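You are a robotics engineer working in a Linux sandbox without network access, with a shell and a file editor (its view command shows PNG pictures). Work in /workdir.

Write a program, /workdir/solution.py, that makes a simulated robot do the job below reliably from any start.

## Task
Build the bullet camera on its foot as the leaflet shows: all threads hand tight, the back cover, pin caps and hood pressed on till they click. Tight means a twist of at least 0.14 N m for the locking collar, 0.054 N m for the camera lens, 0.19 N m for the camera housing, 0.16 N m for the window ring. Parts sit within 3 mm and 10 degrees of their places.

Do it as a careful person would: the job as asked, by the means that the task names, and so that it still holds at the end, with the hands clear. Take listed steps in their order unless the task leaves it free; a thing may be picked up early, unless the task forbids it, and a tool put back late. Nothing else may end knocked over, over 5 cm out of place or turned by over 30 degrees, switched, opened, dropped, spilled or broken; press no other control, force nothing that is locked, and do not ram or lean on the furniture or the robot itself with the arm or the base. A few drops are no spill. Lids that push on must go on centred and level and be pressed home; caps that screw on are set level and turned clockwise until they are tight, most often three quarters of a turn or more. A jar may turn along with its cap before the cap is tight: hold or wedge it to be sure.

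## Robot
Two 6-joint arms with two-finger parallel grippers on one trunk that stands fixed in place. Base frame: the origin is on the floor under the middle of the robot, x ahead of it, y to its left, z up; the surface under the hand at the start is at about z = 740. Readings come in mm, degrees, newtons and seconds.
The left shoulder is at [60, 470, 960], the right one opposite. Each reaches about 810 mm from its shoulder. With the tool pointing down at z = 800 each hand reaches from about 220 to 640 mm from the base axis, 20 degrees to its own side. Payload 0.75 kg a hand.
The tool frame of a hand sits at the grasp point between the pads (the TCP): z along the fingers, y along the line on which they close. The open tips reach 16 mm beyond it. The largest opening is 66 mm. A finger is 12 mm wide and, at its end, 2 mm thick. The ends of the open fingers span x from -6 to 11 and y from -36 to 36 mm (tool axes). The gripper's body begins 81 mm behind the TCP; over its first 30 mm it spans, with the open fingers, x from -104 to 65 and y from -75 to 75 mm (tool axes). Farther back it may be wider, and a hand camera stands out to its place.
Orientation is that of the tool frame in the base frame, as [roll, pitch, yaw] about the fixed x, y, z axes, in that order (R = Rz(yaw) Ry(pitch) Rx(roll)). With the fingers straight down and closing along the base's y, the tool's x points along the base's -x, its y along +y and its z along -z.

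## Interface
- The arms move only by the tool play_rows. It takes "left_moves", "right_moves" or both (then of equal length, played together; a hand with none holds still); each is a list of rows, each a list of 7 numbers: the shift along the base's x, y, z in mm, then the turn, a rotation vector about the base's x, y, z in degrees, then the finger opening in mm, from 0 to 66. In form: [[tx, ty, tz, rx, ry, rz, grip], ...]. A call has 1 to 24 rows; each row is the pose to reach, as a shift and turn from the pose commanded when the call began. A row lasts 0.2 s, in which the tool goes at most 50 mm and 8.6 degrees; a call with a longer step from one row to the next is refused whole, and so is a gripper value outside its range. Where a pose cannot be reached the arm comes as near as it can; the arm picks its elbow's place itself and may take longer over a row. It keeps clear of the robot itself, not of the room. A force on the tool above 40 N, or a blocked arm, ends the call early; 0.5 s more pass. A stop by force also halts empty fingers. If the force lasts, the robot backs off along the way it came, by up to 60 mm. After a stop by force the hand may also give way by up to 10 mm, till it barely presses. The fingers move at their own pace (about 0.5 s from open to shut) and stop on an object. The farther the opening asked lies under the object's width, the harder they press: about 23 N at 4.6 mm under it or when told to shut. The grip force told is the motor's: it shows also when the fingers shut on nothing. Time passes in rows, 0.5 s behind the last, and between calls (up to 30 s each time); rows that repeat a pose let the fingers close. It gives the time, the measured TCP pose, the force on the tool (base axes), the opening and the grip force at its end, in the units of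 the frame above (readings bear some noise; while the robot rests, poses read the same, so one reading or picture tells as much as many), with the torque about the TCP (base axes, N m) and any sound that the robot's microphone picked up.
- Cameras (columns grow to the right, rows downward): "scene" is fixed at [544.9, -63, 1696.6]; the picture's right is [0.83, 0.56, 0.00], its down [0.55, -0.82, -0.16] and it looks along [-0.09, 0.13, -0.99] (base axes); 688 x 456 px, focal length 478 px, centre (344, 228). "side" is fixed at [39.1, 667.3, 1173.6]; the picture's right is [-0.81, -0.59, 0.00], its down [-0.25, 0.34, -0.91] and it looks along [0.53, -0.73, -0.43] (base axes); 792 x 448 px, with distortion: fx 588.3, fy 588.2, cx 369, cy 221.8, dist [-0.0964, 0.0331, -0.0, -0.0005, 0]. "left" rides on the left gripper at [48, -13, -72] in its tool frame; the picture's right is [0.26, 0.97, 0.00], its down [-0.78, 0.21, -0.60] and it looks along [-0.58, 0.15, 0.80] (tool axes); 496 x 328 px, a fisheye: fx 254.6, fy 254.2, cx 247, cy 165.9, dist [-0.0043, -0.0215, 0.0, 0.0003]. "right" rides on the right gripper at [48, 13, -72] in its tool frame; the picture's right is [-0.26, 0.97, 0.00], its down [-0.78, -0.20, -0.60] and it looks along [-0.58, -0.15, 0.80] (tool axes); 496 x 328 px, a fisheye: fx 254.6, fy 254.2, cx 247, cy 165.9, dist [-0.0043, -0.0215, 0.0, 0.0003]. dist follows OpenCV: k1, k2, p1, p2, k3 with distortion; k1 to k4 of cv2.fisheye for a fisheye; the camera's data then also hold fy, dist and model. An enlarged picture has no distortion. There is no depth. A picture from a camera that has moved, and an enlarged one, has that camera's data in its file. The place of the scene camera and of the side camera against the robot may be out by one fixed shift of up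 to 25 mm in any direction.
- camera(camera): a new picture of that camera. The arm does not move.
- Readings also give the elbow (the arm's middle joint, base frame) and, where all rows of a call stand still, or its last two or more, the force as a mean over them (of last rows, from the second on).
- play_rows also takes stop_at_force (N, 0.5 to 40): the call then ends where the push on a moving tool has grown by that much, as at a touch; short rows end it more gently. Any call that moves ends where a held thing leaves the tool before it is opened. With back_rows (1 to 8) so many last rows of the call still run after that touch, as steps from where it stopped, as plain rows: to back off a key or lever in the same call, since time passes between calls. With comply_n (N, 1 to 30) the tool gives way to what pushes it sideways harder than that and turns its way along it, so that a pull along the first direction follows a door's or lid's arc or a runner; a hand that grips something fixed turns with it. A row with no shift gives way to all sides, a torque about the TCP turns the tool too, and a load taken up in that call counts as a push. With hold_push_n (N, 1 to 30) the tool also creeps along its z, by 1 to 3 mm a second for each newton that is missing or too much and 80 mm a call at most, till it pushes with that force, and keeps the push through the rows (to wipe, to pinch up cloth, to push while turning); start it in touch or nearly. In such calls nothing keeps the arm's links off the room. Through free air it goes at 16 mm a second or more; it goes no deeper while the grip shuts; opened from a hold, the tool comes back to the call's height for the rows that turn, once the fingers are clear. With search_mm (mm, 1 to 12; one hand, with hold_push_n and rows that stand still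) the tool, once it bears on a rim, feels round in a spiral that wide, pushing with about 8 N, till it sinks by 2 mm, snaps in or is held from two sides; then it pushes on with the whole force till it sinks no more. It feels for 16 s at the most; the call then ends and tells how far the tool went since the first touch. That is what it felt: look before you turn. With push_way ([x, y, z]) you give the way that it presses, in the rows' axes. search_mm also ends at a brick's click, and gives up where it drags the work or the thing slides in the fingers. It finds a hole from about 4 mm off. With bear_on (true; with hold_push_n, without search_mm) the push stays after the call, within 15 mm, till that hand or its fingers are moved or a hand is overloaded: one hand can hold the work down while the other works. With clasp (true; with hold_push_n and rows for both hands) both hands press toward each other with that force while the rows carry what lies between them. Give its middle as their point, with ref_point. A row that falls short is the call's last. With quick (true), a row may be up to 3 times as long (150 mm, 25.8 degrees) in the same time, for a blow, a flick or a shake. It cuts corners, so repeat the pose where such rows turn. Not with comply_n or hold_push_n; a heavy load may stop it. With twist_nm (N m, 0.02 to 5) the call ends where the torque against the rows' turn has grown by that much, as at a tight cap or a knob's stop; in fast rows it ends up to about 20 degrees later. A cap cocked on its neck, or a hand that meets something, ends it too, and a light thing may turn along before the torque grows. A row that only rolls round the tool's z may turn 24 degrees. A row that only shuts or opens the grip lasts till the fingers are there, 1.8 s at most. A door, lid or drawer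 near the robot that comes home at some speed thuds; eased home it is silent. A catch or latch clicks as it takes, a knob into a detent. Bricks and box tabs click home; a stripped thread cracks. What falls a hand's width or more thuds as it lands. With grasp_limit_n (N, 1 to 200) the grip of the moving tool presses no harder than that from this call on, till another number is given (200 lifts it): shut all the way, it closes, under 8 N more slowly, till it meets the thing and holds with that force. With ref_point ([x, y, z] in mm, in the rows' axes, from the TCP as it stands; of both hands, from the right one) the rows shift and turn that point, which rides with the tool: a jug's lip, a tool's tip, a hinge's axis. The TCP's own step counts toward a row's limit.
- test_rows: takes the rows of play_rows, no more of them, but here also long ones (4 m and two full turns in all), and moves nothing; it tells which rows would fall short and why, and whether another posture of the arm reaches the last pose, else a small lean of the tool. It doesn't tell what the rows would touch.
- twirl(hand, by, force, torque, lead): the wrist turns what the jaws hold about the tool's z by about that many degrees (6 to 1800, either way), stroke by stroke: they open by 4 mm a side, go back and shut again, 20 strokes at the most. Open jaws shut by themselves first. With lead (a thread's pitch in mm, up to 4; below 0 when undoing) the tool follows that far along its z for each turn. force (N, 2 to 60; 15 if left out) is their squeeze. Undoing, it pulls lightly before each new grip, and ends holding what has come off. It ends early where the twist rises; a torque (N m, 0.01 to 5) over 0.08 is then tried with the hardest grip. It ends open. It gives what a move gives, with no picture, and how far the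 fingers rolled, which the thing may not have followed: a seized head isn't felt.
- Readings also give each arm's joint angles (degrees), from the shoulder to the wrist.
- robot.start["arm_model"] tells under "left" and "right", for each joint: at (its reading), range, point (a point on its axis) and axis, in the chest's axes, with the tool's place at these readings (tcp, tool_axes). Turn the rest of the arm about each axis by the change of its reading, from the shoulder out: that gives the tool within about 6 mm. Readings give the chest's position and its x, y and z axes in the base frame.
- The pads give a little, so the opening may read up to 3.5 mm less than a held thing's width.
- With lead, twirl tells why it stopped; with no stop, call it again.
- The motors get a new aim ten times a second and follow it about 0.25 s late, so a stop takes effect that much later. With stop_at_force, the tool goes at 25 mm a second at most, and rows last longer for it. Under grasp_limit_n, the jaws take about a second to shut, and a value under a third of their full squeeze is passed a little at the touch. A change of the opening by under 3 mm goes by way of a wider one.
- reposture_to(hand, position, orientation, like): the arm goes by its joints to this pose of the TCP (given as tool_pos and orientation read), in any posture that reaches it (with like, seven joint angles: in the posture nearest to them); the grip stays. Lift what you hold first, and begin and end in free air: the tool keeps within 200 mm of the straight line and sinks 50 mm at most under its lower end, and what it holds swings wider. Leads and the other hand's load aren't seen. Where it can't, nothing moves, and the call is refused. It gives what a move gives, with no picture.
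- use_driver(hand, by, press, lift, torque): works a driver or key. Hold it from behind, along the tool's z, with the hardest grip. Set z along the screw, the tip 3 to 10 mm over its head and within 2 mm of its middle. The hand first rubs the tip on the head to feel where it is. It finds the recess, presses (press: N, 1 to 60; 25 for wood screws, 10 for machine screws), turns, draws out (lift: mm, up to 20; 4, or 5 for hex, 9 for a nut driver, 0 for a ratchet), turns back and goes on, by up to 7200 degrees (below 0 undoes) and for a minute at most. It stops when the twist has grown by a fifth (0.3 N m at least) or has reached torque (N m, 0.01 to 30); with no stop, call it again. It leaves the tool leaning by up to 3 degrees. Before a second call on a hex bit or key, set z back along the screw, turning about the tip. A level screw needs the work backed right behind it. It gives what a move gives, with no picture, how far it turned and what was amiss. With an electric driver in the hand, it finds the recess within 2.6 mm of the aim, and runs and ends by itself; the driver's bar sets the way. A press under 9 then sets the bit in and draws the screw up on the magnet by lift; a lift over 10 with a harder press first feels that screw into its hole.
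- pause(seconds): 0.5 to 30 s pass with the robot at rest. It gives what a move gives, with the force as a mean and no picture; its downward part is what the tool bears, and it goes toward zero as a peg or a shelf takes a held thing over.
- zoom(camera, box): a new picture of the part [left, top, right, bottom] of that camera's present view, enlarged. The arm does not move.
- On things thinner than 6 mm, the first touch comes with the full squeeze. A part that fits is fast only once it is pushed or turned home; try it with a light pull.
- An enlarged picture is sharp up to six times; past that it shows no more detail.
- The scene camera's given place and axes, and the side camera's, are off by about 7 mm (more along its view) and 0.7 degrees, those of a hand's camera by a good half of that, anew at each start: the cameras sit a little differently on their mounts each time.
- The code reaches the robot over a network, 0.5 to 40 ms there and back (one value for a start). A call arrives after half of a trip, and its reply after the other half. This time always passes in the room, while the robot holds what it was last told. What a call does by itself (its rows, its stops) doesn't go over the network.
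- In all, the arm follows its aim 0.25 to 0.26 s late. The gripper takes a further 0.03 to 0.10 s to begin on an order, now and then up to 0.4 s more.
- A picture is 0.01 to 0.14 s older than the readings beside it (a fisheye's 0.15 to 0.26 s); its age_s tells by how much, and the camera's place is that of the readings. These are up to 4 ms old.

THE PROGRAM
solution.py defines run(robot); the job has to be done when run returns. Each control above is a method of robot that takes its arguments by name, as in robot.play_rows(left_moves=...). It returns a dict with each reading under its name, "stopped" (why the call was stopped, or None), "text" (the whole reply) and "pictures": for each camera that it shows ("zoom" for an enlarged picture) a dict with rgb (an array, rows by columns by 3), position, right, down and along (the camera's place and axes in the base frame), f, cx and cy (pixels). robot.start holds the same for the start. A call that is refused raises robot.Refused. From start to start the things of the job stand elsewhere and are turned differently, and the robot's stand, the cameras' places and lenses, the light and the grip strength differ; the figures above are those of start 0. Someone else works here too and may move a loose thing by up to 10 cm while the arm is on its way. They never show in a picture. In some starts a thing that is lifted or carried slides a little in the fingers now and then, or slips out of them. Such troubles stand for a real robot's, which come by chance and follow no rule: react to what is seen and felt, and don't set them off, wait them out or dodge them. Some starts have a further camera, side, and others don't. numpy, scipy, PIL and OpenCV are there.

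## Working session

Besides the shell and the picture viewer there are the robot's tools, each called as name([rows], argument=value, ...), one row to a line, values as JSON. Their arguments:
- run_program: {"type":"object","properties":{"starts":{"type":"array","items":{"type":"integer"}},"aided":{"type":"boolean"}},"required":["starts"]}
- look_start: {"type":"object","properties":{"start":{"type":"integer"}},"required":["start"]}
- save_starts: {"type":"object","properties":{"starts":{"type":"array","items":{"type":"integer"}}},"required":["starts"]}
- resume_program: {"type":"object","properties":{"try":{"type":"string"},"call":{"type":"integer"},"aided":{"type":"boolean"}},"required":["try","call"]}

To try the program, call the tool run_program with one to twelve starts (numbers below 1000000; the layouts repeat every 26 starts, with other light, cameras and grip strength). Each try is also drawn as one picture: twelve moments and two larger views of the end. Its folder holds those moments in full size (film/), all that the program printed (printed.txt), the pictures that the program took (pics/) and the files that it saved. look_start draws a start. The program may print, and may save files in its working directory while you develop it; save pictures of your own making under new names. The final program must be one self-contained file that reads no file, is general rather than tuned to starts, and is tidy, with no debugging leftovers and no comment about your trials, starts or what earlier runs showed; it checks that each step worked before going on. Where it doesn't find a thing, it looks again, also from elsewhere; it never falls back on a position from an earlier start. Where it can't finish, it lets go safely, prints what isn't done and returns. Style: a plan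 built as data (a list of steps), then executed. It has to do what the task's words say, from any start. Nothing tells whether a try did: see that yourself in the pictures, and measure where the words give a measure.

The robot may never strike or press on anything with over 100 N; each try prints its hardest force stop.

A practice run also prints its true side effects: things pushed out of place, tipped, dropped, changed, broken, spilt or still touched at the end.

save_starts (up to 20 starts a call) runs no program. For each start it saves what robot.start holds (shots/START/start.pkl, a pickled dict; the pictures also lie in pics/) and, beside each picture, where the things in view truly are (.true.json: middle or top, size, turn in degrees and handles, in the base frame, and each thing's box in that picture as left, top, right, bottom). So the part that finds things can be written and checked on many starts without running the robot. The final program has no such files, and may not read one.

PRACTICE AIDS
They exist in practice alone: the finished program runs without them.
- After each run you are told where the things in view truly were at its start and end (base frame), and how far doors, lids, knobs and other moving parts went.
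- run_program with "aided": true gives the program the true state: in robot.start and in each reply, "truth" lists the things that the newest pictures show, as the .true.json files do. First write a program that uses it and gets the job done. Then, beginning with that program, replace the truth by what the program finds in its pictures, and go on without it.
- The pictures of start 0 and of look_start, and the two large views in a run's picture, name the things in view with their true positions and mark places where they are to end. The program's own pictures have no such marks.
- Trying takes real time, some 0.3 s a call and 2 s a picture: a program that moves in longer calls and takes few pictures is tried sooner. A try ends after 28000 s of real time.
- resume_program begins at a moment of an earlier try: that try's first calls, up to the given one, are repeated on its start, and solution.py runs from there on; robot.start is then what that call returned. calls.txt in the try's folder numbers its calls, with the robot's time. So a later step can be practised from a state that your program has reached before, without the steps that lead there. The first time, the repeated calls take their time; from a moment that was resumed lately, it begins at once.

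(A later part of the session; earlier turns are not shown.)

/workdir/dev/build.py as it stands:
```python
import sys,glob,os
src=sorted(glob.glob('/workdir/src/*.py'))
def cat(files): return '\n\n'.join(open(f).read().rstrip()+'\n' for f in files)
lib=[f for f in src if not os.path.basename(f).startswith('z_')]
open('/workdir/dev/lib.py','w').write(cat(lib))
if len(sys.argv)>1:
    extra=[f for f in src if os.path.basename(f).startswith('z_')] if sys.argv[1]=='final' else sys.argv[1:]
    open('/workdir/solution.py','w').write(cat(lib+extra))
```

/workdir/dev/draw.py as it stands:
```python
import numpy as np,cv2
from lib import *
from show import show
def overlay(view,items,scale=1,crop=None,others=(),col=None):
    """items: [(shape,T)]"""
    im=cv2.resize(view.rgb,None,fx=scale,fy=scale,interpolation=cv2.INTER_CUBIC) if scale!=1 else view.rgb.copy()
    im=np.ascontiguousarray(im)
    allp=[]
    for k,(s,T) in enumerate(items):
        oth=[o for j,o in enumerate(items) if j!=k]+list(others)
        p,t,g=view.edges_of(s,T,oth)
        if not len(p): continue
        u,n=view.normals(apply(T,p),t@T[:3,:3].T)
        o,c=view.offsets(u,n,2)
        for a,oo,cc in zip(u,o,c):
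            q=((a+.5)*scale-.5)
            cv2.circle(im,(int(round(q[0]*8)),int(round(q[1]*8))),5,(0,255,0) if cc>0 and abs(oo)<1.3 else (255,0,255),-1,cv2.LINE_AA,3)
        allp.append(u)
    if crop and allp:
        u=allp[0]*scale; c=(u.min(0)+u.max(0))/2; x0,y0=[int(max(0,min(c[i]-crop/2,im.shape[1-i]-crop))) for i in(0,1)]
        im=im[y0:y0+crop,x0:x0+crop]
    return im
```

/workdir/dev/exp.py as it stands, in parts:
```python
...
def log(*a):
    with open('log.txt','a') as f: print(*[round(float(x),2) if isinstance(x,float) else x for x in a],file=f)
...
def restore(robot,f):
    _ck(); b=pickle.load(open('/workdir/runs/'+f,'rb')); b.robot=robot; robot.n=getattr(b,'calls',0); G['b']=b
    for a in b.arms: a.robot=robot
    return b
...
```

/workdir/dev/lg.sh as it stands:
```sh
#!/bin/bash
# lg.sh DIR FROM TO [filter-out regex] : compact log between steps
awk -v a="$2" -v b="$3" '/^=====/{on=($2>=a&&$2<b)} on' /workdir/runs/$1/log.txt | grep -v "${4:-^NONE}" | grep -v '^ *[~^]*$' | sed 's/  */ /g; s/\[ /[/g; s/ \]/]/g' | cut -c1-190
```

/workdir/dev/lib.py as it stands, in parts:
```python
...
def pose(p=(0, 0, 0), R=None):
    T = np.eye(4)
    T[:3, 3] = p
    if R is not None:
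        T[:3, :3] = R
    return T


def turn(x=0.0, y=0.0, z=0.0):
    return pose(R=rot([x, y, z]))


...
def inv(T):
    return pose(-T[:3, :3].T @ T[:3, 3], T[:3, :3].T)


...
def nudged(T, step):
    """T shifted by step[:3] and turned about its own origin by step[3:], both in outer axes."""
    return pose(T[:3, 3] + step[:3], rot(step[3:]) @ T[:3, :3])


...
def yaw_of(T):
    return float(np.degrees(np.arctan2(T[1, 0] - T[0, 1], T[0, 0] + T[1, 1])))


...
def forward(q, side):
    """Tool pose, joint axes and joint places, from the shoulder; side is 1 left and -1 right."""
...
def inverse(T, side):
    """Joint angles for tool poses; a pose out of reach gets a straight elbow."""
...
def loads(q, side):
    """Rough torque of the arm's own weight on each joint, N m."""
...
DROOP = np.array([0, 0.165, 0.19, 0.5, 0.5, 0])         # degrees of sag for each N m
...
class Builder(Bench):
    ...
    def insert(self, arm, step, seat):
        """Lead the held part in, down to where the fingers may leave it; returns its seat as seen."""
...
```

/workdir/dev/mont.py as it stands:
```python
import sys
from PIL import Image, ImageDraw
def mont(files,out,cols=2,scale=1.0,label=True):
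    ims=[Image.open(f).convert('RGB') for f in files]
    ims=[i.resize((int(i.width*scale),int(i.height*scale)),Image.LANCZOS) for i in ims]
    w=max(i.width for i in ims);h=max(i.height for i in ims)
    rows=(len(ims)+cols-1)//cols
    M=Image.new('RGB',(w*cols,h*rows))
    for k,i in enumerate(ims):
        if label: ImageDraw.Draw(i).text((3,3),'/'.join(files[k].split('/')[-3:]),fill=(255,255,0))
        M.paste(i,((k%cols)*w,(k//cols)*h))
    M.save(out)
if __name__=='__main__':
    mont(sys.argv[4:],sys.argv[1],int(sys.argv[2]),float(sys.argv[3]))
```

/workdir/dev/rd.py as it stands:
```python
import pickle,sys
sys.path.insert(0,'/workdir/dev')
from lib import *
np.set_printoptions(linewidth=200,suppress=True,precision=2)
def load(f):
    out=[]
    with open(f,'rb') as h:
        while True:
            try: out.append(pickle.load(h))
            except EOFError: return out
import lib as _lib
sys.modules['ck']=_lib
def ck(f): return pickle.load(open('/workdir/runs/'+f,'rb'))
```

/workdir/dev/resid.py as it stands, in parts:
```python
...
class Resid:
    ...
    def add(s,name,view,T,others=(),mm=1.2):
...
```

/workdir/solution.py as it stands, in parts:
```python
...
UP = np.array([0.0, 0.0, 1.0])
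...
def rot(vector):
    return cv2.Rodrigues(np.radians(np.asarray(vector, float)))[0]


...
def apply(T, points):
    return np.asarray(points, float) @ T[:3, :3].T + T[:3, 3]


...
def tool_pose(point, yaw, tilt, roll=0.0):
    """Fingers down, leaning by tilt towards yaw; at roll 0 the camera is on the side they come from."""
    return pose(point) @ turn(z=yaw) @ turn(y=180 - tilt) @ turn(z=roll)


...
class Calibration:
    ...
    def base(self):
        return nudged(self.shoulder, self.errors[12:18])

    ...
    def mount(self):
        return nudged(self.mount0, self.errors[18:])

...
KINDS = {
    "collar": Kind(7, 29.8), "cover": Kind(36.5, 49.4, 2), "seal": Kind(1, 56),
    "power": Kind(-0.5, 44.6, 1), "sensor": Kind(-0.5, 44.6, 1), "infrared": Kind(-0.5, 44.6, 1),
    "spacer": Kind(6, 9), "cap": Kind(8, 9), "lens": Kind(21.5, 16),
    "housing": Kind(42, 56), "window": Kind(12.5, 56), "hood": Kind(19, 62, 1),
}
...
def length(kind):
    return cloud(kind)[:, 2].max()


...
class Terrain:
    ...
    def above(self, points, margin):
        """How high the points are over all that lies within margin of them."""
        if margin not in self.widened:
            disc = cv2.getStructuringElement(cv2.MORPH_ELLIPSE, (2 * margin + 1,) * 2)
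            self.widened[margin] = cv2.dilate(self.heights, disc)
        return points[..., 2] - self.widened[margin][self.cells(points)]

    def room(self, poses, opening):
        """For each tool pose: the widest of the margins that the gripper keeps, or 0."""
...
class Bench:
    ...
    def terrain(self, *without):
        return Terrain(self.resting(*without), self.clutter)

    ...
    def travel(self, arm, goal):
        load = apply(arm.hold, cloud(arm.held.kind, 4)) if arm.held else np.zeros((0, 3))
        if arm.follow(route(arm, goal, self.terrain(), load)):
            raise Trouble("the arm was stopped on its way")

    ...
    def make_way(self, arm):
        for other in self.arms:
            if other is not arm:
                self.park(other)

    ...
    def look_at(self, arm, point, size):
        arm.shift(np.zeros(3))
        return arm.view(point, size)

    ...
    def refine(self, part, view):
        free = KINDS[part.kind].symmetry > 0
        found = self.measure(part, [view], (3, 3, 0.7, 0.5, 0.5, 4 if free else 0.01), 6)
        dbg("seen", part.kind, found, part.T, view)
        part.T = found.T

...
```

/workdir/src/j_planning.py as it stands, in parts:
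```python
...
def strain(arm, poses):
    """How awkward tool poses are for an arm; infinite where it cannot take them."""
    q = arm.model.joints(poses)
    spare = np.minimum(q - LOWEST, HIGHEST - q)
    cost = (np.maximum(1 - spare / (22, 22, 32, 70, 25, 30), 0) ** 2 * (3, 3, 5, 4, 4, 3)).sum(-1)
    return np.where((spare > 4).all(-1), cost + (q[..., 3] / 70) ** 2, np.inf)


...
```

View /tmp/a.png

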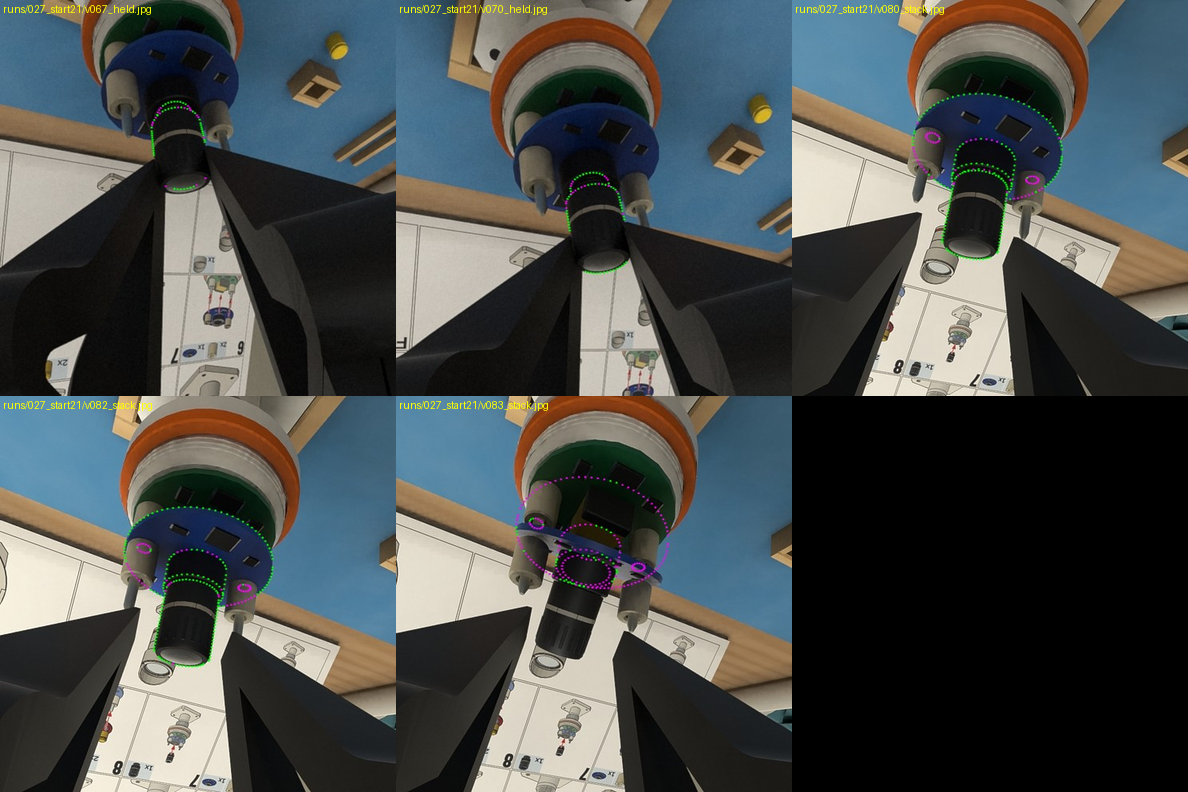

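```bash
cd /workdir; cat > dev/lead1.py <<'E'
import sys; sys.path.insert(0,"/workdir/dev")
from rd import *
def series(run,hand):
    side=1 if hand=='left' else -1; S=pose((60,470*side,960))
    C=load(f'runs/{run}/calls.pkl'); cmd=None; out=[]; seg=0
    for n,name,kw,r in C:
        if name!='play_rows' or hand+'_moves' not in kw: continue
        R=Rotation.from_euler('xyz',r[hand+'_orientation'],degrees=True).as_matrix()
        T=inv(S)@pose(r[hand+'_tool_pos'],R); q=np.array(r[hand+'_joint angles'])[[0,1,3,4,5,6]]
        M=np.array(kw[hand+'_moves'])
        if cmd is None: cmd=T
        elif r.get('stopped'): cmd=T; seg+=1
        else: cmd=nudged(cmd,M[-1,:6])
        out.append(dict(n=n,seg=seg,cmd=cmd,T=T,q=q,F=np.array(r[hand+'_force']),M=np.array(r[hand+'_moment']),rows=M,kw={k:v for k,v in kw.items() if 'moves' not in k},t=r['time'],w=r[hand+'_grip_width'],side=side))
    return out
def torque(q,side,F,M,at=3):
    T,axes,places=forward(q,side); p=T[:3,3] if at==6 else places[at]
    return (axes*(np.cross(p-places,F)/1000+M)).sum(1)
if __name__=='__main__':
    for run,hand in (('027_start21','left'),('027_start21','right'),('027_start9','left'),('027_start9','right')):
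        D=series(run,hand); 
        if len(D)<40: continue
        print(run,hand,len(D),D[-1]['seg'])
        E=np.array([inverse(d['cmd'],d['side'])-d['q'] for d in D]); L=np.array([loads(d['q'],d['side']) for d in D])
        segs=np.eye(D[-1]['seg']+1)[[d['seg'] for d in D]]
        for at in (3,6):
            Tq=np.array([torque(d['q'],d['side'],d['F'],d['M'],at) for d in D])
            for j in range(6):
                A=np.c_[Tq[:,j],L[:,j],segs]; w=np.ones(len(A))
                for it in range(5):
                    c=np.linalg.lstsq(A*w[:,None],E[:,j]*w,rcond=None)[0]; res=E[:,j]-A@c; s=1.48*np.median(abs(res)); w=1/np.sqrt(1+(res/s/2)**2)
                print(at,j,c,'sd e %.2f res %.2f tq sd %.2f'%(E[:,j].std(),s,Tq[:,j].std()))
E
python dev/lead1.py
```

```text
027_start21 left 363 1
3 0 [-0.3   0.    0.09 -0.32] sd e 0.39 res 0.23 tq sd 0.42
3 1 [-0.37 -0.65  5.89  5.36] sd e 1.68 res 0.77 tq sd 1.46
3 2 [-0.43  1.3  -7.27 -3.13] sd e 3.60 res 1.43 tq sd 0.70
3 3 [-2.29  0.42  0.29  0.96] sd e 1.08 res 1.37 tq sd 0.05
3 4 [ 0.76  1.6   1.   -2.11] sd e 2.46 res 1.77 tq sd 0.13
3 5 [-1.46  0.   -0.02 -0.7 ] sd e 1.91 res 0.76 tq sd 0.09
6 0 [-0.07 -0.    0.08 -0.32] sd e 0.39 res 0.23 tq sd 1.30
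6 1 [-0.23 -0.6   5.94  4.96] sd e 1.68 res 1.04 tq sd 1.43
6 2 [-0.12  1.32 -7.23 -3.11] sd e 3.60 res 1.43 tq sd 2.19
6 3 [-0.15  0.42  0.27  0.95] sd e 1.08 res 1.35 tq sd 0.19
6 4 [-0.14  1.5   1.25 -2.  ] sd e 2.46 res 1.84 tq sd 1.81
6 5 [-1.46 -0.   -0.02 -0.7 ] sd e 1.91 res 0.76 tq sd 0.09
027_start21 right 125 0
3 0 [-0.35  0.    0.11] sd e 0.27 res 0.20 tq sd 0.37
3 1 [-0.35  0.25 -2.1 ] sd e 0.92 res 0.64 tq sd 1.53
3 2 [-0.27 -3.    8.3 ] sd e 1.67 res 1.22 tq sd 0.82
3 3 [-0.76  3.   -0.1 ] sd e 0.46 res 0.20 tq sd 0.04
3 4 [-0.15  5.88  0.21] sd e 1.20 res 0.77 tq sd 0.11
3 5 [-2.52  0.    0.05] sd e 0.47 res 0.21 tq sd 0.07
6 0 [-0.13  0.    0.11] sd e 0.27 res 0.25 tq sd 0.58
6 1 [-0.15  0.21 -1.39] sd e 0.92 res 0.62 tq sd 1.67
6 2 [-0.1  -2.91  8.05] sd e 1.67 res 1.16 tq sd 2.43
6 3 [ 0.31  2.89 -0.11] sd e 0.46 res 0.21 tq sd 0.17
6 4 [-0.01  5.85  0.22] sd e 1.20 res 0.77 tq sd 1.83
6 5 [-2.52  0.    0.05] sd e 0.47 res 0.21 tq sd 0.07
027_start9 left 206 1
3 0 [-0.14 -0.    0.01  0.43] sd e 0.31 res 0.17 tq sd 0.41
3 1 [-0.34 -0.07  0.82 -0.44] sd e 0.90 res 0.37 tq sd 1.52
3 2 [-0.28 -0.58 -1.02  3.22] sd e 2.26 res 0.66 tq sd 0.96
3 3 [ 0.24  5.66 -0.1  -1.51] sd e 1.25 res 0.22 tq sd 0.05
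3 4 [-0.84  3.85  0.77 -2.07] sd e 1.37 res 0.48 tq sd 0.15
3 5 [ 3.63  0.   -0.26  0.36] sd e 0.92 res 0.85 tq sd 0.06
6 0 [-0.    0.    0.02  0.42] sd e 0.31 res 0.13 tq sd 1.23
6 1 [-0.05  0.03  0.37 -0.92] sd e 0.90 res 0.49 tq sd 1.87
6 2 [-0.13 -0.62 -0.69  3.46] sd e 2.26 res 0.70 tq sd 2.82
6 3 [-0.1   5.67 -0.1  -1.51] sd e 1.25 res 0.22 tq sd 0.18
6 4 [ 0.05  3.76  0.67 -2.16] sd e 1.37 res 0.51 tq sd 2.08
6 5 [ 3.63  0.   -0.26  0.36] sd e 0.92 res 0.85 tq sd 0.06
```

```bash
cd /workdir; cat > dev/lead2.py <<'E'
import sys; sys.path.insert(0,"/workdir/dev")
from lead1 import *
from scipy.optimize import least_squares
def solve(run,hand,seg,verbose=True):
    D=[d for d in series(run,hand) if d['seg']==seg][1:]
    if len(D)<40: return
    side=D[0]['side']; Q=np.array([d['q'] for d in D]); C=np.array([d['cmd'] for d in D]); L=loads(Q,side)
    Tq=np.array([torque(d['q'],side,d['F'],d['M'],3) for d in D])
    def E(x):
        c=C@turn(*x[3:6]); c[:,:3,3]+=x[:3]; return inverse(c,side)-Q
    def f(x): return ((E(x)+DROOP*L-x[6:12]*Tq-np.r_[0,x[12:14],0,0,0]*(L-L.mean(0)))/[.1,.1,.1,.3,.3,.3]).ravel()
    r=least_squares(f,np.zeros(14),loss='soft_l1'); x=r.x; res=f(x).reshape(-1,6)*[.1,.1,.1,.3,.3,.3]
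    if verbose: print(run,hand,seg,len(D),'k',x[6:12].round(3),x[12:],'res',1.48*np.median(abs(res),0),'mean',np.median(res,0))
    return D,E(x)+DROOP*L,Tq,res
if __name__=='__main__':
    for run in ('027_start21','027_start9','027_start2'):
        for hand in ('left','right'):
            for seg in (0,1): solve(run,hand,seg)
    D,E,Tq,res=solve('027_start21','left',1)
    for d,e,t,r in list(zip(D,E,Tq,res))[60:100]: print(d['n'],len(d['rows']),int(abs(d['rows'][:,3:6]).max()>0),'e',e[:5],'tq',t[:5],'r',r[:3])
E
python dev/lead2.py
```

```text
027_start21 left 0 101 k [-0.51 -0.41 -0.2   0.41 -0.3  -3.28] [-0.01 -0.9 ] res [0.26 0.2  0.34 0.19 0.32 0.27] mean [-0.    0.03  0.04 -0.06  0.17  0.03]
027_start21 left 1 260 k [-0.38 -0.35 -0.34 -0.14 -0.47 -2.77] [ 0.06 -0.14] res [0.21 0.25 0.45 0.21 0.3  0.24] mean [-0.    0.06  0.09 -0.07  0.17  0.01]
027_start21 right 0 124 k [-0.35 -0.35 -0.19 -0.8   0.26 -3.17] [ 0.06 -0.01] res [0.17 0.21 0.37 0.21 0.36 0.16] mean [ 0.02  0.02  0.07 -0.04  0.06 -0.  ]
027_start9 left 0 109 k [-0.33 -0.33 -0.37 -0.57 -0.91 -1.78] [ 0.02 -0.75] res [0.21 0.15 0.31 0.17 0.39 0.17] mean [ 0.01  0.03  0.05 -0.05  0.25  0.01]
027_start9 left 1 95 k [-0.31 -0.33 -0.33 -0.43 -0.05 -3.07] [ 0.01 -0.01] res [0.19 0.16 0.28 0.2  0.29 0.33] mean [-0.    0.02  0.01 -0.02  0.12  0.  ]
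027_start2 left 0 100 k [-0.48 -0.38 -0.39  0.27 -1.09 -2.16] [-0.03  0.17] res [0.17 0.23 0.34 0.14 0.36 0.21] mean [-0.01  0.07  0.03  0.01  0.21  0.03]
027_start2 right 0 47 k [-0.35 -0.34 -0.42  0.2  -0.96 -3.11] [ 0.02 -0.03] res [0.25 0.14 0.29 0.22 0.2  0.17] mean [ 0.    0.07  0.05  0.1  -0.   -0.05]
027_start21 left 1 260 k [-0.38 -0.35 -0.34 -0.14 -0.47 -2.77] [ 0.06 -0.14] res [0.21 0.25 0.45 0.21 0.3  0.24] mean [-0.    0.06  0.09 -0.07  0.17  0.01]
215 14 1 e [-0.2   0.38  0.79  0.84 -0.19] tq [ 0.09 -1.23 -0.69  0.04  0.12] r [-0.16  0.08  0.42]
216 1 0 e [-0.2   0.38  0.79  0.74 -0.19] tq [ 0.12 -1.47 -1.17  0.04  0.14] r [-0.15 -0.01  0.26]
218 3 1 e [-0.25  0.28  0.62  0.42 -0.34] tq [-0.02 -1.78 -0.86  0.05  0.12] r [-0.25 -0.22  0.17]
219 2 0 e [-0.38  0.28 -0.18 -0.03  0.01] tq [ 0.49 -1.05  1.21 -0.03 -0.11] r [-0.19  0.04  0.08]
220 2 0 e [ 0.06 -0.17 -0.14  0.05 -0.12] tq [-0.31  0.36  1.21 -0.02 -0.17] r [-0.06  0.08  0.12]
221 1 0 e [ 0.06 -0.17 -0.04  0.05 -0.12] tq [ 0.07 -0.03  1.   -0.03 -0.15] r [ 0.09 -0.06  0.15]
222 3 1 e [-0.04 -0.97  0.18 -0.33  0.12] tq [-0.02  2.31 -0.49 -0.06 -0.11] r [-0.04 -0.04 -0.12]
223 12 1 e [ 0.11  0.83 -0.54 -0.09  0.34] tq [-0.36 -1.24  0.16 -0.03  0.13] r [-0.03  0.38 -0.46]
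224 1 0 e [ 0.11  0.83 -0.54 -0.09  0.44] tq [ 0.27 -2.05 -0.44 -0.08  0.18] r [ 0.22  0.1  -0.67]
226 2 0 e [-0.25  1.04 -1.29 -0.2   0.75] tq [ 0.1  -1.52  0.75  0.05 -0.14] r [-0.21  0.49 -1.01]
227 2 0 e [ 0.26  0.02 -0.89 -0.25  0.71] tq [-0.46  0.89  0.96 -0.01 -0.15] r [ 0.09  0.31 -0.53]
228 2 0 e [-0.28  0.17 -0.96 -0.02  0.58] tq [ 0.21  0.79  1.   -0.02 -0.16] r [-0.19  0.42 -0.59]
229 2 0 e [-0.29  0.13 -0.83 -0.01  0.49] tq [ 0.42  0.38  0.94 -0.   -0.15] r [-0.13  0.23 -0.47]
230 2 0 e [-0.28  0.15 -0.33 -0.03  0.26] tq [ 0.52 -0.33  0.88 -0.01 -0.15] r [-0.08  0.01  0.  ]
231 2 0 e [-0.29 -0.23  0.19 -0.    0.16] tq [ 0.34  1.11 -0.59 -0.02  0.14] r [-0.16  0.13  0.01]
232 2 0 e [ 0.25 -0.1  -0.61 -0.23  0.55] tq [-0.12  1.37  0.5   0.01 -0.13] r [ 0.21  0.35 -0.41]
233 2 0 e [ 0.3  -0.15 -0.47 -0.24  0.46] tq [ 0.07  1.48  0.56  0.04 -0.13] r [ 0.33  0.34 -0.25]
234 2 0 e [-0.26 -0.36  0.46  0.02 -0.08] tq [ 0.37  0.37 -0.45 -0.02  0.17] r [-0.12 -0.26  0.34]
235 2 0 e [-0.26 -0.27  0.75  0.06 -0.15] tq [ 0.58  0.85 -0.38 -0.07  0.17] r [-0.04  0.    0.65]
236 2 0 e [-0.26 -0.34  0.43  0.08  0.04] tq [ 0.62  1.35 -0.37 -0.04  0.17] r [-0.02  0.1   0.34]
237 2 0 e [ 0.33 -0.1  -0.14 -0.24  0.29] tq [-0.87  0.47  0.01 -0.    0.03] r [-0.    0.04 -0.1 ]
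238 2 0 e [ 0.39 -0.31  0.22 -0.13  0.06] tq [-0.25  1.52 -0.42 -0.01  0.15] r [0.29 0.19 0.1 ]
239 2 0 e [ 0.33 -0.21  0.48 -0.02  0.01] tq [-0.09  0.75 -0.6  -0.03  0.14] r [0.3  0.03 0.3 ]
240 2 0 e [-0.1   0.08  0.34  0.12  0.02] tq [ 0.01  0.24 -0.31 -0.01  0.1 ] r [-0.1   0.14  0.26]
241 2 0 e [-0.15  0.84 -0.51  0.04  0.07] tq [-0.5  -1.39  0.28 -0.01  0.16] r [-0.34  0.33 -0.39]
242 2 0 e [ 0.28  0.1   0.17 -0.08  0.11] tq [-0.52  0.43 -0.64 -0.    0.16] r [ 0.08  0.22 -0.03]
243 2 0 e [0.41 0.22 0.03 0.02 0.11] tq [-0.05  0.21 -0.29 -0.06  0.12] r [ 0.4   0.28 -0.04]
244 2 0 e [-0.13  0.85 -0.36  0.13  0.05] tq [ 0.45 -1.98  0.26 -0.02  0.19] r [ 0.04  0.14 -0.25]
245 2 0 e [-0.26  0.87 -0.58  0.13  0.1 ] tq [ 0.75 -1.74  0.71 -0.02  0.17] r [ 0.02  0.25 -0.32]
246 2 0 e [ 0.33  0.19 -0.14 -0.18  0.16] tq [-0.68  0.23  0.3  -0.01  0.12] r [ 0.07  0.24 -0.01]
247 2 0 e [ 0.4   0.09  0.33 -0.02  0.01] tq [-0.63 -0.12 -0.91 -0.07  0.18] r [0.16 0.02 0.04]
248 1 0 e [ 0.4   0.09  0.33 -0.02  0.01] tq [-0.29  0.28 -0.51 -0.05  0.17] r [0.29 0.16 0.17]
250 1 0 e [0.2  0.09 0.33 0.18 0.01] tq [-1.1   0.08 -0.06 -0.01 -0.14] r [-0.22  0.09  0.33]
251 3 1 e [ 0.14 -0.91 -0.62 -0.43  0.26] tq [-0.02  3.88  1.7  -0.03 -0.13] r [ 0.14  0.41 -0.01]
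252 1 0 e [ 0.14 -0.91 -0.62 -0.33  0.26] tq [-0.16  3.2   1.37  0.02 -0.12] r [ 0.08  0.17 -0.12]
254 19 1 e [-0.07  0.6   0.07 -0.13  0.29] tq [ 0.46 -1.17 -1.25 -0.02  0.1 ] r [ 0.11  0.54 -0.36]
296 20 1 e [ 0.12  0.21 -0.1   0.25 -0.01] tq [ 0.27 -1.05  1.24 -0.04  0.08] r [0.22 0.01 0.24]
297 9 1 e [0.17 0.5  0.02 0.08 0.24] tq [-0.28 -1.34  0.17  0.01  0.05] r [ 0.07  0.14 -0.08]
298 1 0 e [0.17 0.3  0.01 0.08 0.24] tq [-0.13 -1.21  0.85  0.02 -0.15] r [ 0.13 -0.01  0.15]
300 3 1 e [-0.51  0.47 -0.31  0.43  0.37] tq [-0.08 -1.06  0.76 -0.04  0.12] r [-0.54  0.21 -0.22]
```

```bash
cd /workdir; dev/lg.sh 027_start9 1 2; ls runs/027_start9/v0[23]*
```

```text
===== 1 cover
plan cover direct 1.15 best 1.15 left lean 25 goal [0. 0. 26.] yaw 0 t 250.9
seen v27 cover 0.93/282 [-1.27 -0.81 -0.04 -0.17 0.06 -0.04] at [-209.3 153.2 -0.] tilt 0.2 TRUE -208 154 0.0 y110 t0
settled [-0.18 -0.36 1.13]
closed 47.4
held v28 cover 0.86/273 [-0.06 -0.1 -0.41 -0.41 -0.3 0.11] at [2.1 1.4 49.3] tilt 0.8 TRUE 3 1 50.0 y0 t1
stack v28 0.86/196 [-0.11 0.11 -0.26 0.03 -0.15 -0.06] at [-0.1 0.1 29.7] tilt 0.2 
centre [2.23 1.27 7.55]
centre [1.87 1.5 5.57]
centre [0.72 0.48 3.87]
centre [0.62 0.48 3.57]
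centre [0.51 0.58 2.97]
centre [0.35 0.75 2.68]
centre [0.51 0.29 2.57]
centre [-0.27 0.59 1.54]
centre [0.16 0.62 3.28]
centre [0.36 0.52 3.28]
centre [0.75 0.69 3.31]
centre [0.57 0.59 3.32]
lower [0.83 -0.39 15.96] [5.4 -6.6 0.7]
lower [0.49 0.05 13.87] [-12.1 12.8 0.8]
lower [0.32 0.13 12.28] [-15.5 13.8 2.8]
lower [0.42 -0.07 12.28] [-11.6 10.9 3.1]
lower [0.68 -0.34 12.17] [-11.7 12. 3.5]
lower [0.78 -0.74 12.07] [-14.8 14.7 3.7]
held v29 cover 0.80/273 [-0.17 0.13 -0.03 0.22 0.26 0.2] at [1.1 -1.3 40.3] tilt 0.6 TRUE 2 -2 40.0 y1 t1
inserted 12.07 [1.18 -1.37 14.61 -0.32 0.71 0.9]
held v30 cover 0.84/273 [-0.03 0.05 0.02 0.05 0.06 0.06] at [-1.4 2.4 46.8] tilt 0.6 TRUE 0 2 47.0 y0 t1
stack v30 0.91/149 [0.53 -0.35 0.01 0.15 0.15 0.07] at [0.5 -0.3 30.] tilt 0.2 
centre [-1.9 2.75 4.81]
centre [-0.47 1.57 3.09]
centre [-0.57 1.47 3.19]
centre [-0.57 1.37 3.19]
centre [-0.56 1.17 3.18]
centre [-0.2 0.9 3.08]
centre [-0.55 0.81 1.26]
centre [2.04 -1.45 5.34]
centre [0.5 0.4 4.73]
centre [-0.41 -0.82 5.04]
centre [0.56 -0.46 5.8]
centre [0.3 -0.19 5.91]
lower [1.1 -1.06 19.76] [11.3 -11.9 -0.9]
lower [0.04 0.18 19.42] [6.9 -7.2 -3.5]
lower [0.16 -0.24 15.09] [13.8 -11.4 -1.7]
lower [1.29 -1.45 15.44] [10.4 -9.2 -0.3]
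lower [0.22 -0.42 12.55] [8.3 -6.4 -0.9]
lower [1.09 -0.6 12.15] [8.4 -8.4 2.3]
lower [1.4 -0.85 12.14] [10.4 -10.1 2.7]
lower [1.79 -1.33 12.09] [12.3 -11.8 3.3]
lower [1.92 -1.62 12.08] [11.1 -12.8 4.9]
held v31 cover 0.83/277 [-1.46 1.05 0.05 1.69 2.26 0.32] at [1.4 -1.8 40.4] tilt 2.8 TRUE 4 -3 41.0 y0 t3
inserted 12.08 [0.86 -1.51 14.41 1.77 1.84 0.5]
held v32 cover 0.82/278 [-0.2 0.11 0.05 0.13 0.26 -0.01] at [1.1 -0.4 51.8] tilt 0.4 TRUE 2 -1 52.0 y0 t1
stack v32 0.85/213 [0.54 -0.65 -0.28 0.02 -0.17 -0.04] at [0.5 -0.7 29.7] tilt 0.2 
centre [0.57 0.23 10.07]
centre [-0.95 0.19 3.7]
centre [-1.11 0.37 3.21]
centre [-1.11 0.37 2.61]
centre [-1.29 0.01 1.98]
centre [-1.37 0.01 1.8]
centre [-0.8 0.83 0.56]
centre [1.04 0.74 5.78]
centre [-0.99 -0.97 2.39]
centre [-0.3 -0.34 2.26]
lower [-0.12 0.28 12.2] [-3.2 3.8 2.7]
lower [0.58 -0.36 12.27] [-3. 3. 5.5]
lower [0.87 -0.5 12.16] [-3.5 3.1 6.7]
lower [1.01 -0.57 12.14] [-6.1 5. 6.9]
held v33 cover 0.81/281 [-1.04 0.74 0. 1.27 1.57 0.33] at [1.2 -1.6 39.9] tilt 1.7 TRUE 3 -3 40.0 y0 t2
inserted 12.14 [0.65 -0.94 14.19 1.03 1.46 0.55]
held v34 cover 0.84/285 [-0.25 0.15 0.07 0.18 0.34 0.01] at [0.3 0.2 49.5] tilt 0.3 TRUE 2 0 50.0 y0 t1
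stack v34 0.88/214 [0.33 -0.49 -0.41 0.05 -0.12 -0.05] at [0.3 -0.5 29.6] tilt 0.1 
centre [-0.02 0.68 7.94]
centre [-1.48 1.25 1.53]
centre [-0.95 1.2 1.68]
centre [0.42 0.39 2.36]
centre [0.26 0.66 1.97]
centre [-1.32 -0.85 1.79]
centre [0.27 0.93 0.46]
centre [-0.07 -1.89 5.72]
centre [1.05 1.46 4.5]
centre [-0.42 0.15 4.24]
lower [-0.23 -0.42 14.6] [2.9 -1. 2.9]
lower [-0.36 -0.23 12.4] [-4.3 4.9 3.6]
lower [0.4 -0.13 12.12] [1.2 0.8 6.3]
lower [0.94 -0.84 12.08] [3.8 -4.7 7.1]
lower [0.94 -0.74 12.08] [0.5 1.1 7.4]
held v35 cover 0.79/282 [-0.5 0.47 -0.05 0.71 0.78 0.11] at [1.1 -1.8 40.1] tilt 0.4 TRUE 2 -2 40.0 y0 t1
inserted 12.08 [0.79 -1.31 14.51 0.13 0.49 0.1]
Traceback (most recent call last):
 File "solution.py", line 1523, in run
 try: run2(Spy(robot))
 File "solution.py", line 1571, in run2
 b.put_on(step,min(c,key=lambda p:norm(p.T[:2,3]-np.multiply(step.at,8)-(-100,0))))
 File "solution.py", line 1414, in put_on
 seen = self.insert(arm, step, seat)
 File "solution.py", line 1353, in insert
 raise Trouble(f"the {step.kind} does not go in")
ck.Trouble: the cover does not go in
runs/027_start9/v020_stack.jpg
runs/027_start9/v021_stack.jpg
runs/027_start9/v022_stack.jpg
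runs/027_start9/v023_stack.jpg
runs/027_start9/v024_stack.jpg
runs/027_start9/v025_stack.jpg
runs/027_start9/v026_stack.jpg
runs/027_start9/v027_seen.jpg
runs/027_start9/v028_held.jpg
runs/027_start9/v029_held.jpg
runs/027_start9/v030_held.jpg
runs/027_start9/v031_held.jpg
runs/027_start9/v032_held.jpg
runs/027_start9/v033_held.jpg
runs/027_start9/v034_held.jpg
runs/027_start9/v035_held.jpg
```

```bash
cd /workdir; python - <<'E'
import sys; sys.path.insert(0,"/workdir/dev")
from rd import *
V={v[0]:v for v in load('runs/027_start9/views.pkl')}
for n in (27,28,29,33): cv2.imwrite(f'/tmp/r{n}.png',cv2.imdecode(V[n][2]['rgb'],1)[...,::-1])
E
python dev/mont.py /tmp/a.png 3 1.0 runs/027_start9/v028_held.jpg /tmp/r28.png /tmp/r29.png
```

```text
(no output)
```

View /tmp/a.png

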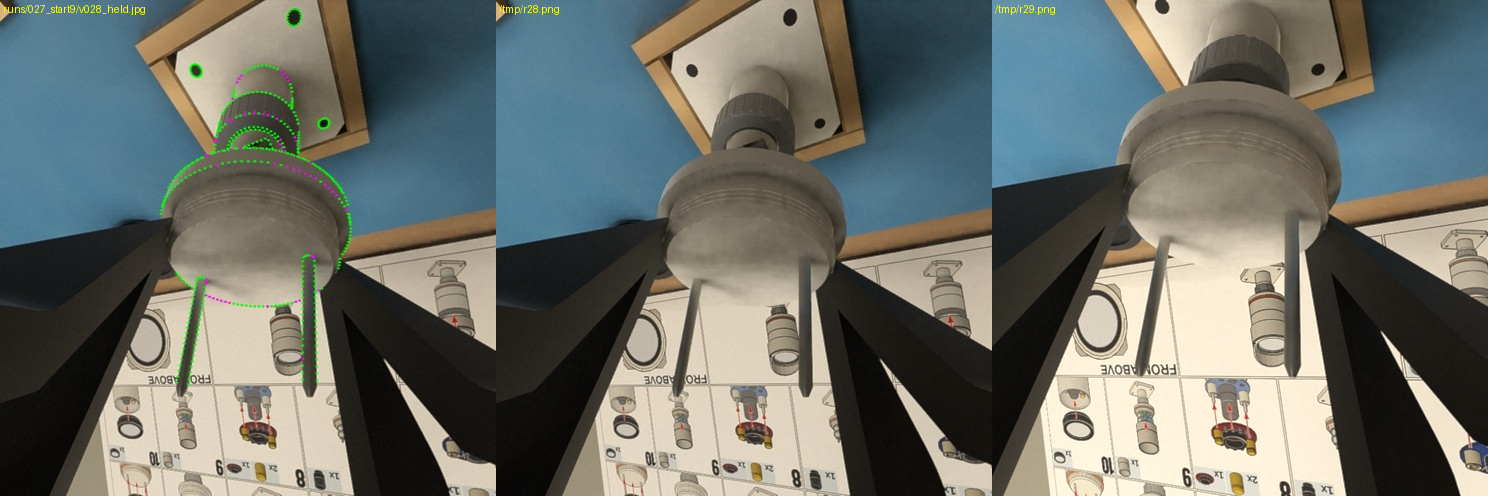

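```bash
cd /workdir; python - <<'E'
import sys; sys.path.insert(0,"/workdir/dev")
from rd import *
V={v[0]:v for v in load('runs/027_start9/views.pkl')}
for n in (13,14,20,26,27): cv2.imwrite(f'/tmp/r{n}.png',cv2.imdecode(V[n][2]['rgb'],1)[...,::-1])
im=cv2.imread('/tmp/r26.png'); print(im.shape)
E
python dev/mont.py /tmp/a.png 3 1.0 /tmp/r14.png /tmp/r26.png /tmp/r27.png; ls pics shots/4 shots/4/pics; ls runs | head -40 | tr '\n' ' '
```

```text
(496, 496, 3)
pics:

shots/4:
pics
start.pkl

shots/4/pics:
000_left.json
000_left.png
000_left.true.json
000_right.json
000_right.png
000_right.true.json
000_scene.json
000_scene.png
000_scene.true.json
000_side.json
000_side.png
000_side.true.json
003_start0 004_start26 005_start0 005_start1 005_start2 005_start3 005_start4 005_start5 006_start12 007_start1 007_start2 008_start2 009_start2 010_start16 010_start2 010_start4 011_start0 011_start2 011_start3 011_start5 012_start18 012_start2 013_start18 014_start2 015_start2 015_start6 016_start2 016_start3 017_start15 018_start15 019_start15 020_start15 021_start15 022_start15 023_start15 024_start15 025_start15 026_start15 027_start2 027_start21 
```

View /tmp/a.png

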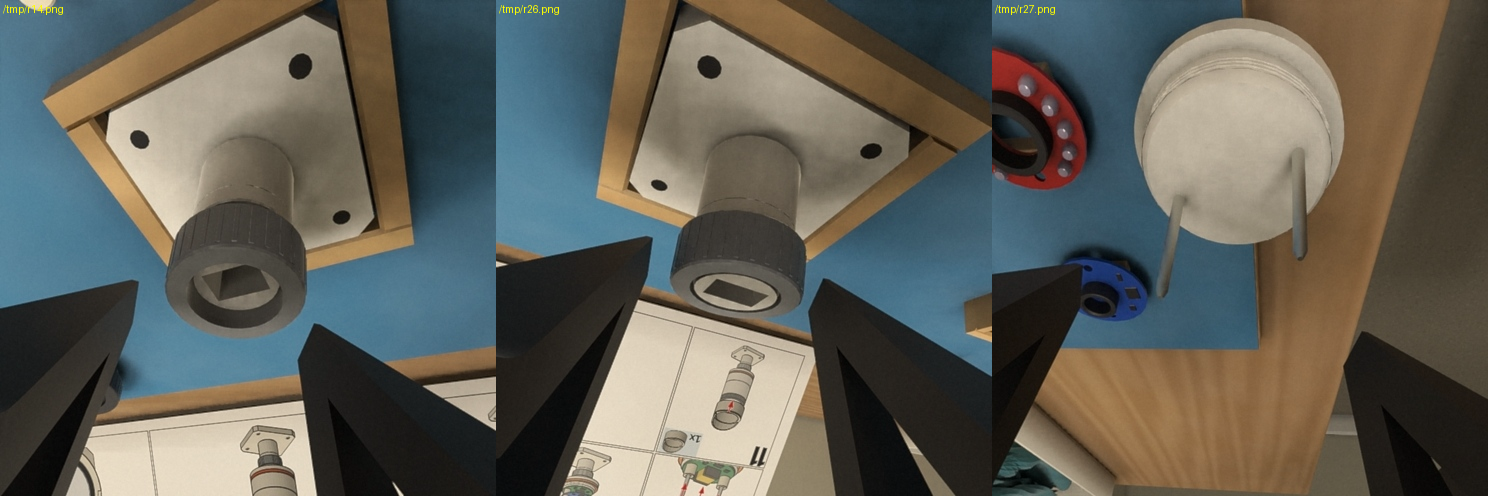

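```bash
cd /workdir; cat dev/prof.py
python - <<'E'
import sys; sys.path.insert(0,"/workdir/dev")
from rd import *
b=ck('027_start21/ck_s0.pkl'); print(b.K,b.calls)
for p in b.parts: print(p.kind,p.T[:3,3],round(yaw_of(p.T)))
b=ck('027_start9/ck_s1.pkl'); print(b.K,b.calls)
for p in b.parts: print(p.kind,p.T[:3,3],round(yaw_of(p.T)))
E
```

```text
import sys,pickle
sys.path.insert(0,'/workdir/dev')
from draw import *
def profile(view,p,R,z0,z1,k,mode='side'):
    d=unit(np.r_[(view.T[:2,3]-p[:2]),0]); r=np.cross(UP,d)
    a=np.arange(-R,R,1/k); z=np.arange(z1,z0,-1/k)
    A,Z=np.meshgrid(a,z)
    X=p+A[...,None]*r+Z[...,None]*UP if mode=='side' else p+A[...,None]*[0,-1,0]+Z[...,None]*[1,0,0]
    u=view.pixels(X.reshape(-1,3)).reshape(*A.shape,2).astype(np.float32)
    im=cv2.remap(view.rgb,u,None,cv2.INTER_CUBIC)
    im=(255*(im/255.)**.7).astype(np.uint8); o=im.copy()
    g=5 if R>12 else 2
    for t in np.arange(-100,101,g):
        x=int(round((t+R)*k)); y=int(round((z1-t)*k)); c=(255,0,0) if t%10==0 else (255,255,0)
        cv2.line(o,(x,0),(x,9999),c,1);cv2.line(o,(0,y),(9999,y),c,1)
        if t%10==0: cv2.putText(im,str(t),(2,y-2),0,.4,(255,0,0),1)
    return (im*.7+o*.3).astype(np.uint8)
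if __name__=='__main__':
    cal=pickle.load(open('/tmp/cal.pkl','rb'))
    ims=[]
    def add(key,name,R,z0,z1,k,i=0):
        C,L,d=cal[key]; n,t,p=[l for l in L if l[0]==name][i]
        c=np.array([530,20,750.])+d if name=='foot' else np.array([*t['centre'][:2],750 if t['foot_top_z'][0]>745 else 740.])
        ims.append(profile(View(p,C),c,R,z0,z1,k))
    add((12,'scene'),'foot',32,-8,56,8);add((2,'side'),'back cover',32,-4,60,8);add((12,'scene'),'sun hood',34,-10,54,7.6)
    add((2,'side'),'camera lens',16,-3,29,16);add((2,'side'),'window ring',32,-16,48,8);add((2,'side'),'camera housing',32,-2,62,8)
    show(ims,cols=3)
[530.  20. 750.] 39
foot [0. 0. 0.] 0
seal [ 45. 231.   8.] 0
power [-45. 235.   8.] 0
sensor [-135.  235.    8.] 0
infrared [-135.   155.     7.5] 0
spacer [-110.  -153.    -0.5] 158
spacer [-232.  -132.   -10.5] 162
spacer [-237.   118.   -10.5] 126
spacer [ -49.  -115.    -0.5] 123
collar [-110.   20.    0.] -94
cover [92. 52.  0.] 57
lens [  40. -295.    0.] 116
cap [-201. -160.    0.] -58
cap [ -5. 116.   0.] -6
housing [ -67. -291.    0.] -66
window [-153. -245.    0.] 11
hood [  35.  -235.    -0.5] 0
[530.  20. 750.] 157
foot [0. 0. 0.] 0
seal [ 45. 231.   8.] 0
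power [-45. 235.   8.] 0
sensor [-135.  235.    8.] 0
infrared [-135.   155.     7.5] 0
spacer [-54.  -20.   -0.5] 113
spacer [-68.  120.   -0.5] -7
spacer [ 84.  172.   -0.5] 110
collar [ 0.  0. 30.] -150
cover [-208.  154.    0.] 110
lens [-117. -133.    0.] 39
cap [-85. 147.   0.] -115
cap [-229. -195.  -10.] -82
housing [-199. -114.    0.] 73
window [  67. -125.    0.] 30
hood [-147.  -283.    -0.5] 169
```

```bash
cd /workdir; cat >> src/j_planning.py <<'E'


def eye_pose(arm, point, distance, yaw, dip):
    """The tool's pose from which its camera sees the point, looking towards yaw and down by dip."""
    T = tool_pose((0, 0, 0), yaw, max(0, 64 - dip))
    return pose(point - distance * rot(UP * yaw) @ rot((0, dip, 0))[:, 0] - apply(T, arm.model.mount[:3, 3])) @ T


def heading(arm, point):
    return np.degrees(np.arctan2(*(point - arm.model.base[:3, 3])[1::-1]))
E
sed -i '/^def heading(arm,p):/,+1d' dev/x_base.py
cat > dev/x_b.py <<'E'
def run2(robot):
    b=restore(robot,'027_start21/ck_s0.pkl'); seen=set(); out=[]
    for p in b.parts:
        if p.kind in seen or p.kind in('foot','collar') or p.T[2,3]<-5: continue
        seen.add(p.kind); ter=b.terrain()
        for dip,dist in ((20,200),(65,150)):
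            opts=[]
            for arm in b.arms:
                for dy in range(-60,61,15):
                    T=eye_pose(arm,p.middle,dist,heading(arm,p.middle)+dy,dip)
                    if ter.room(T[None],66)[0]>=6:
                        eye=(T@arm.model.mount)[:3,3]; ray=np.linspace(p.T[:3,3]+UP,eye,100)
                        hid=(b.terrain(p).above(ray[15:],6)<0).any()
                        opts.append((float(strain(arm,T))+10*hid+abs(dy)/100,arm,T))
            c,arm,T=min(opts,key=lambda o:o[0]); log(p.kind,dip,c,arm.hand)
            if not np.isfinite(c): continue
            b.make_way(arm); b.travel(arm,T); v=b.look_at(arm,p.middle,6+0.6*max(KINDS[p.kind].width,length(p.kind)))
            b.refine(p,v)
E
python dev/build.py dev/exp.py dev/x_base.py dev/x_b.py; python -m py_compile solution.py
```

```text
(no output)
```

resume_program(try="027_start21", call=39, aided=true)

```text
start 21: the program ran to its end; ended at 202 s after 78 calls; force stops 0; side effects: none; picture: runs/028_start21/film.png
truly, at the start (base frame, mm): sealing ring middle [575.0, 251.0, 760.0], turned -90.0 degrees; power board middle [485.0, 255.0, 763.0], turned -90.0 degrees; sensor board middle [395.0, 255.0, 763.0], turned -90.0 degrees; infrared board middle [395.0, 175.0, 762.0], turned -90.0 degrees; short spacer middle [420.0, -133.0, 755.0], turned 68.0 degrees; short spacer middle [298.0, -112.0, 745.0], turned 72.0 degrees; short spacer middle [293.0, 138.0, 745.0], turned 36.0 degrees; short spacer middle [481.0, -95.0, 755.0], turned 33.0 degrees; locking collar middle [420.0, 40.0, 756.0], turned 176.0 degrees; back cover middle [622.0, 72.0, 788.0], turned -33.0 degrees; camera lens middle [570.0, -275.0, 763.0], turned 26.0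 degrees; pin cap middle [329.0, -140.0, 756.0], turned -148.0 degrees; pin cap middle [525.0, 136.0, 756.0], turned -96.0 degrees; camera housing middle [463.0, -271.0, 777.0], turned -156.0 degrees; window ring middle [377.0, -225.0, 758.0], turned -79.0 degrees; sun hood middle [565.0, -215.0, 773.0], turned -90.0 degrees
truly, at the end (base frame, mm): sealing ring middle [575.0, 251.0, 760.0], turned -90.0 degrees; power board middle [485.0, 255.0, 763.0], turned -90.0 degrees; sensor board middle [395.0, 255.0, 763.0], turned -90.0 degrees; infrared board middle [395.0, 175.0, 762.0], turned -90.0 degrees; short spacer middle [420.0, -133.0, 755.0], turned 68.0 degrees; short spacer middle [298.0, -112.0, 745.0], turned 72.0 degrees; short spacer middle [293.0, 138.0, 745.0], turned 36.0 degrees; short spacer middle [481.0, -95.0, 755.0], turned 33.0 degrees; locking collar middle [420.0, 40.0, 756.0], turned 176.0 degrees; back cover middle [622.0, 72.0, 788.0], turned -33.0 degrees; camera lens middle [570.0, -275.0, 763.0], turned 26.0 degrees; pin cap middle [329.0, -140.0, 756.0], turned -148.0 degrees; pin cap middle [525.0, 136.0, 756.0], turned -96.0 degrees; camera housing middle [463.0, -271.0, 777.0], turned -156.0 degrees; window ring middle [377.0, -225.0, 758.0], turned -79.0 degrees; sun hood middle [565.0, -215.0, 773.0], turned -90.0 degrees
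```

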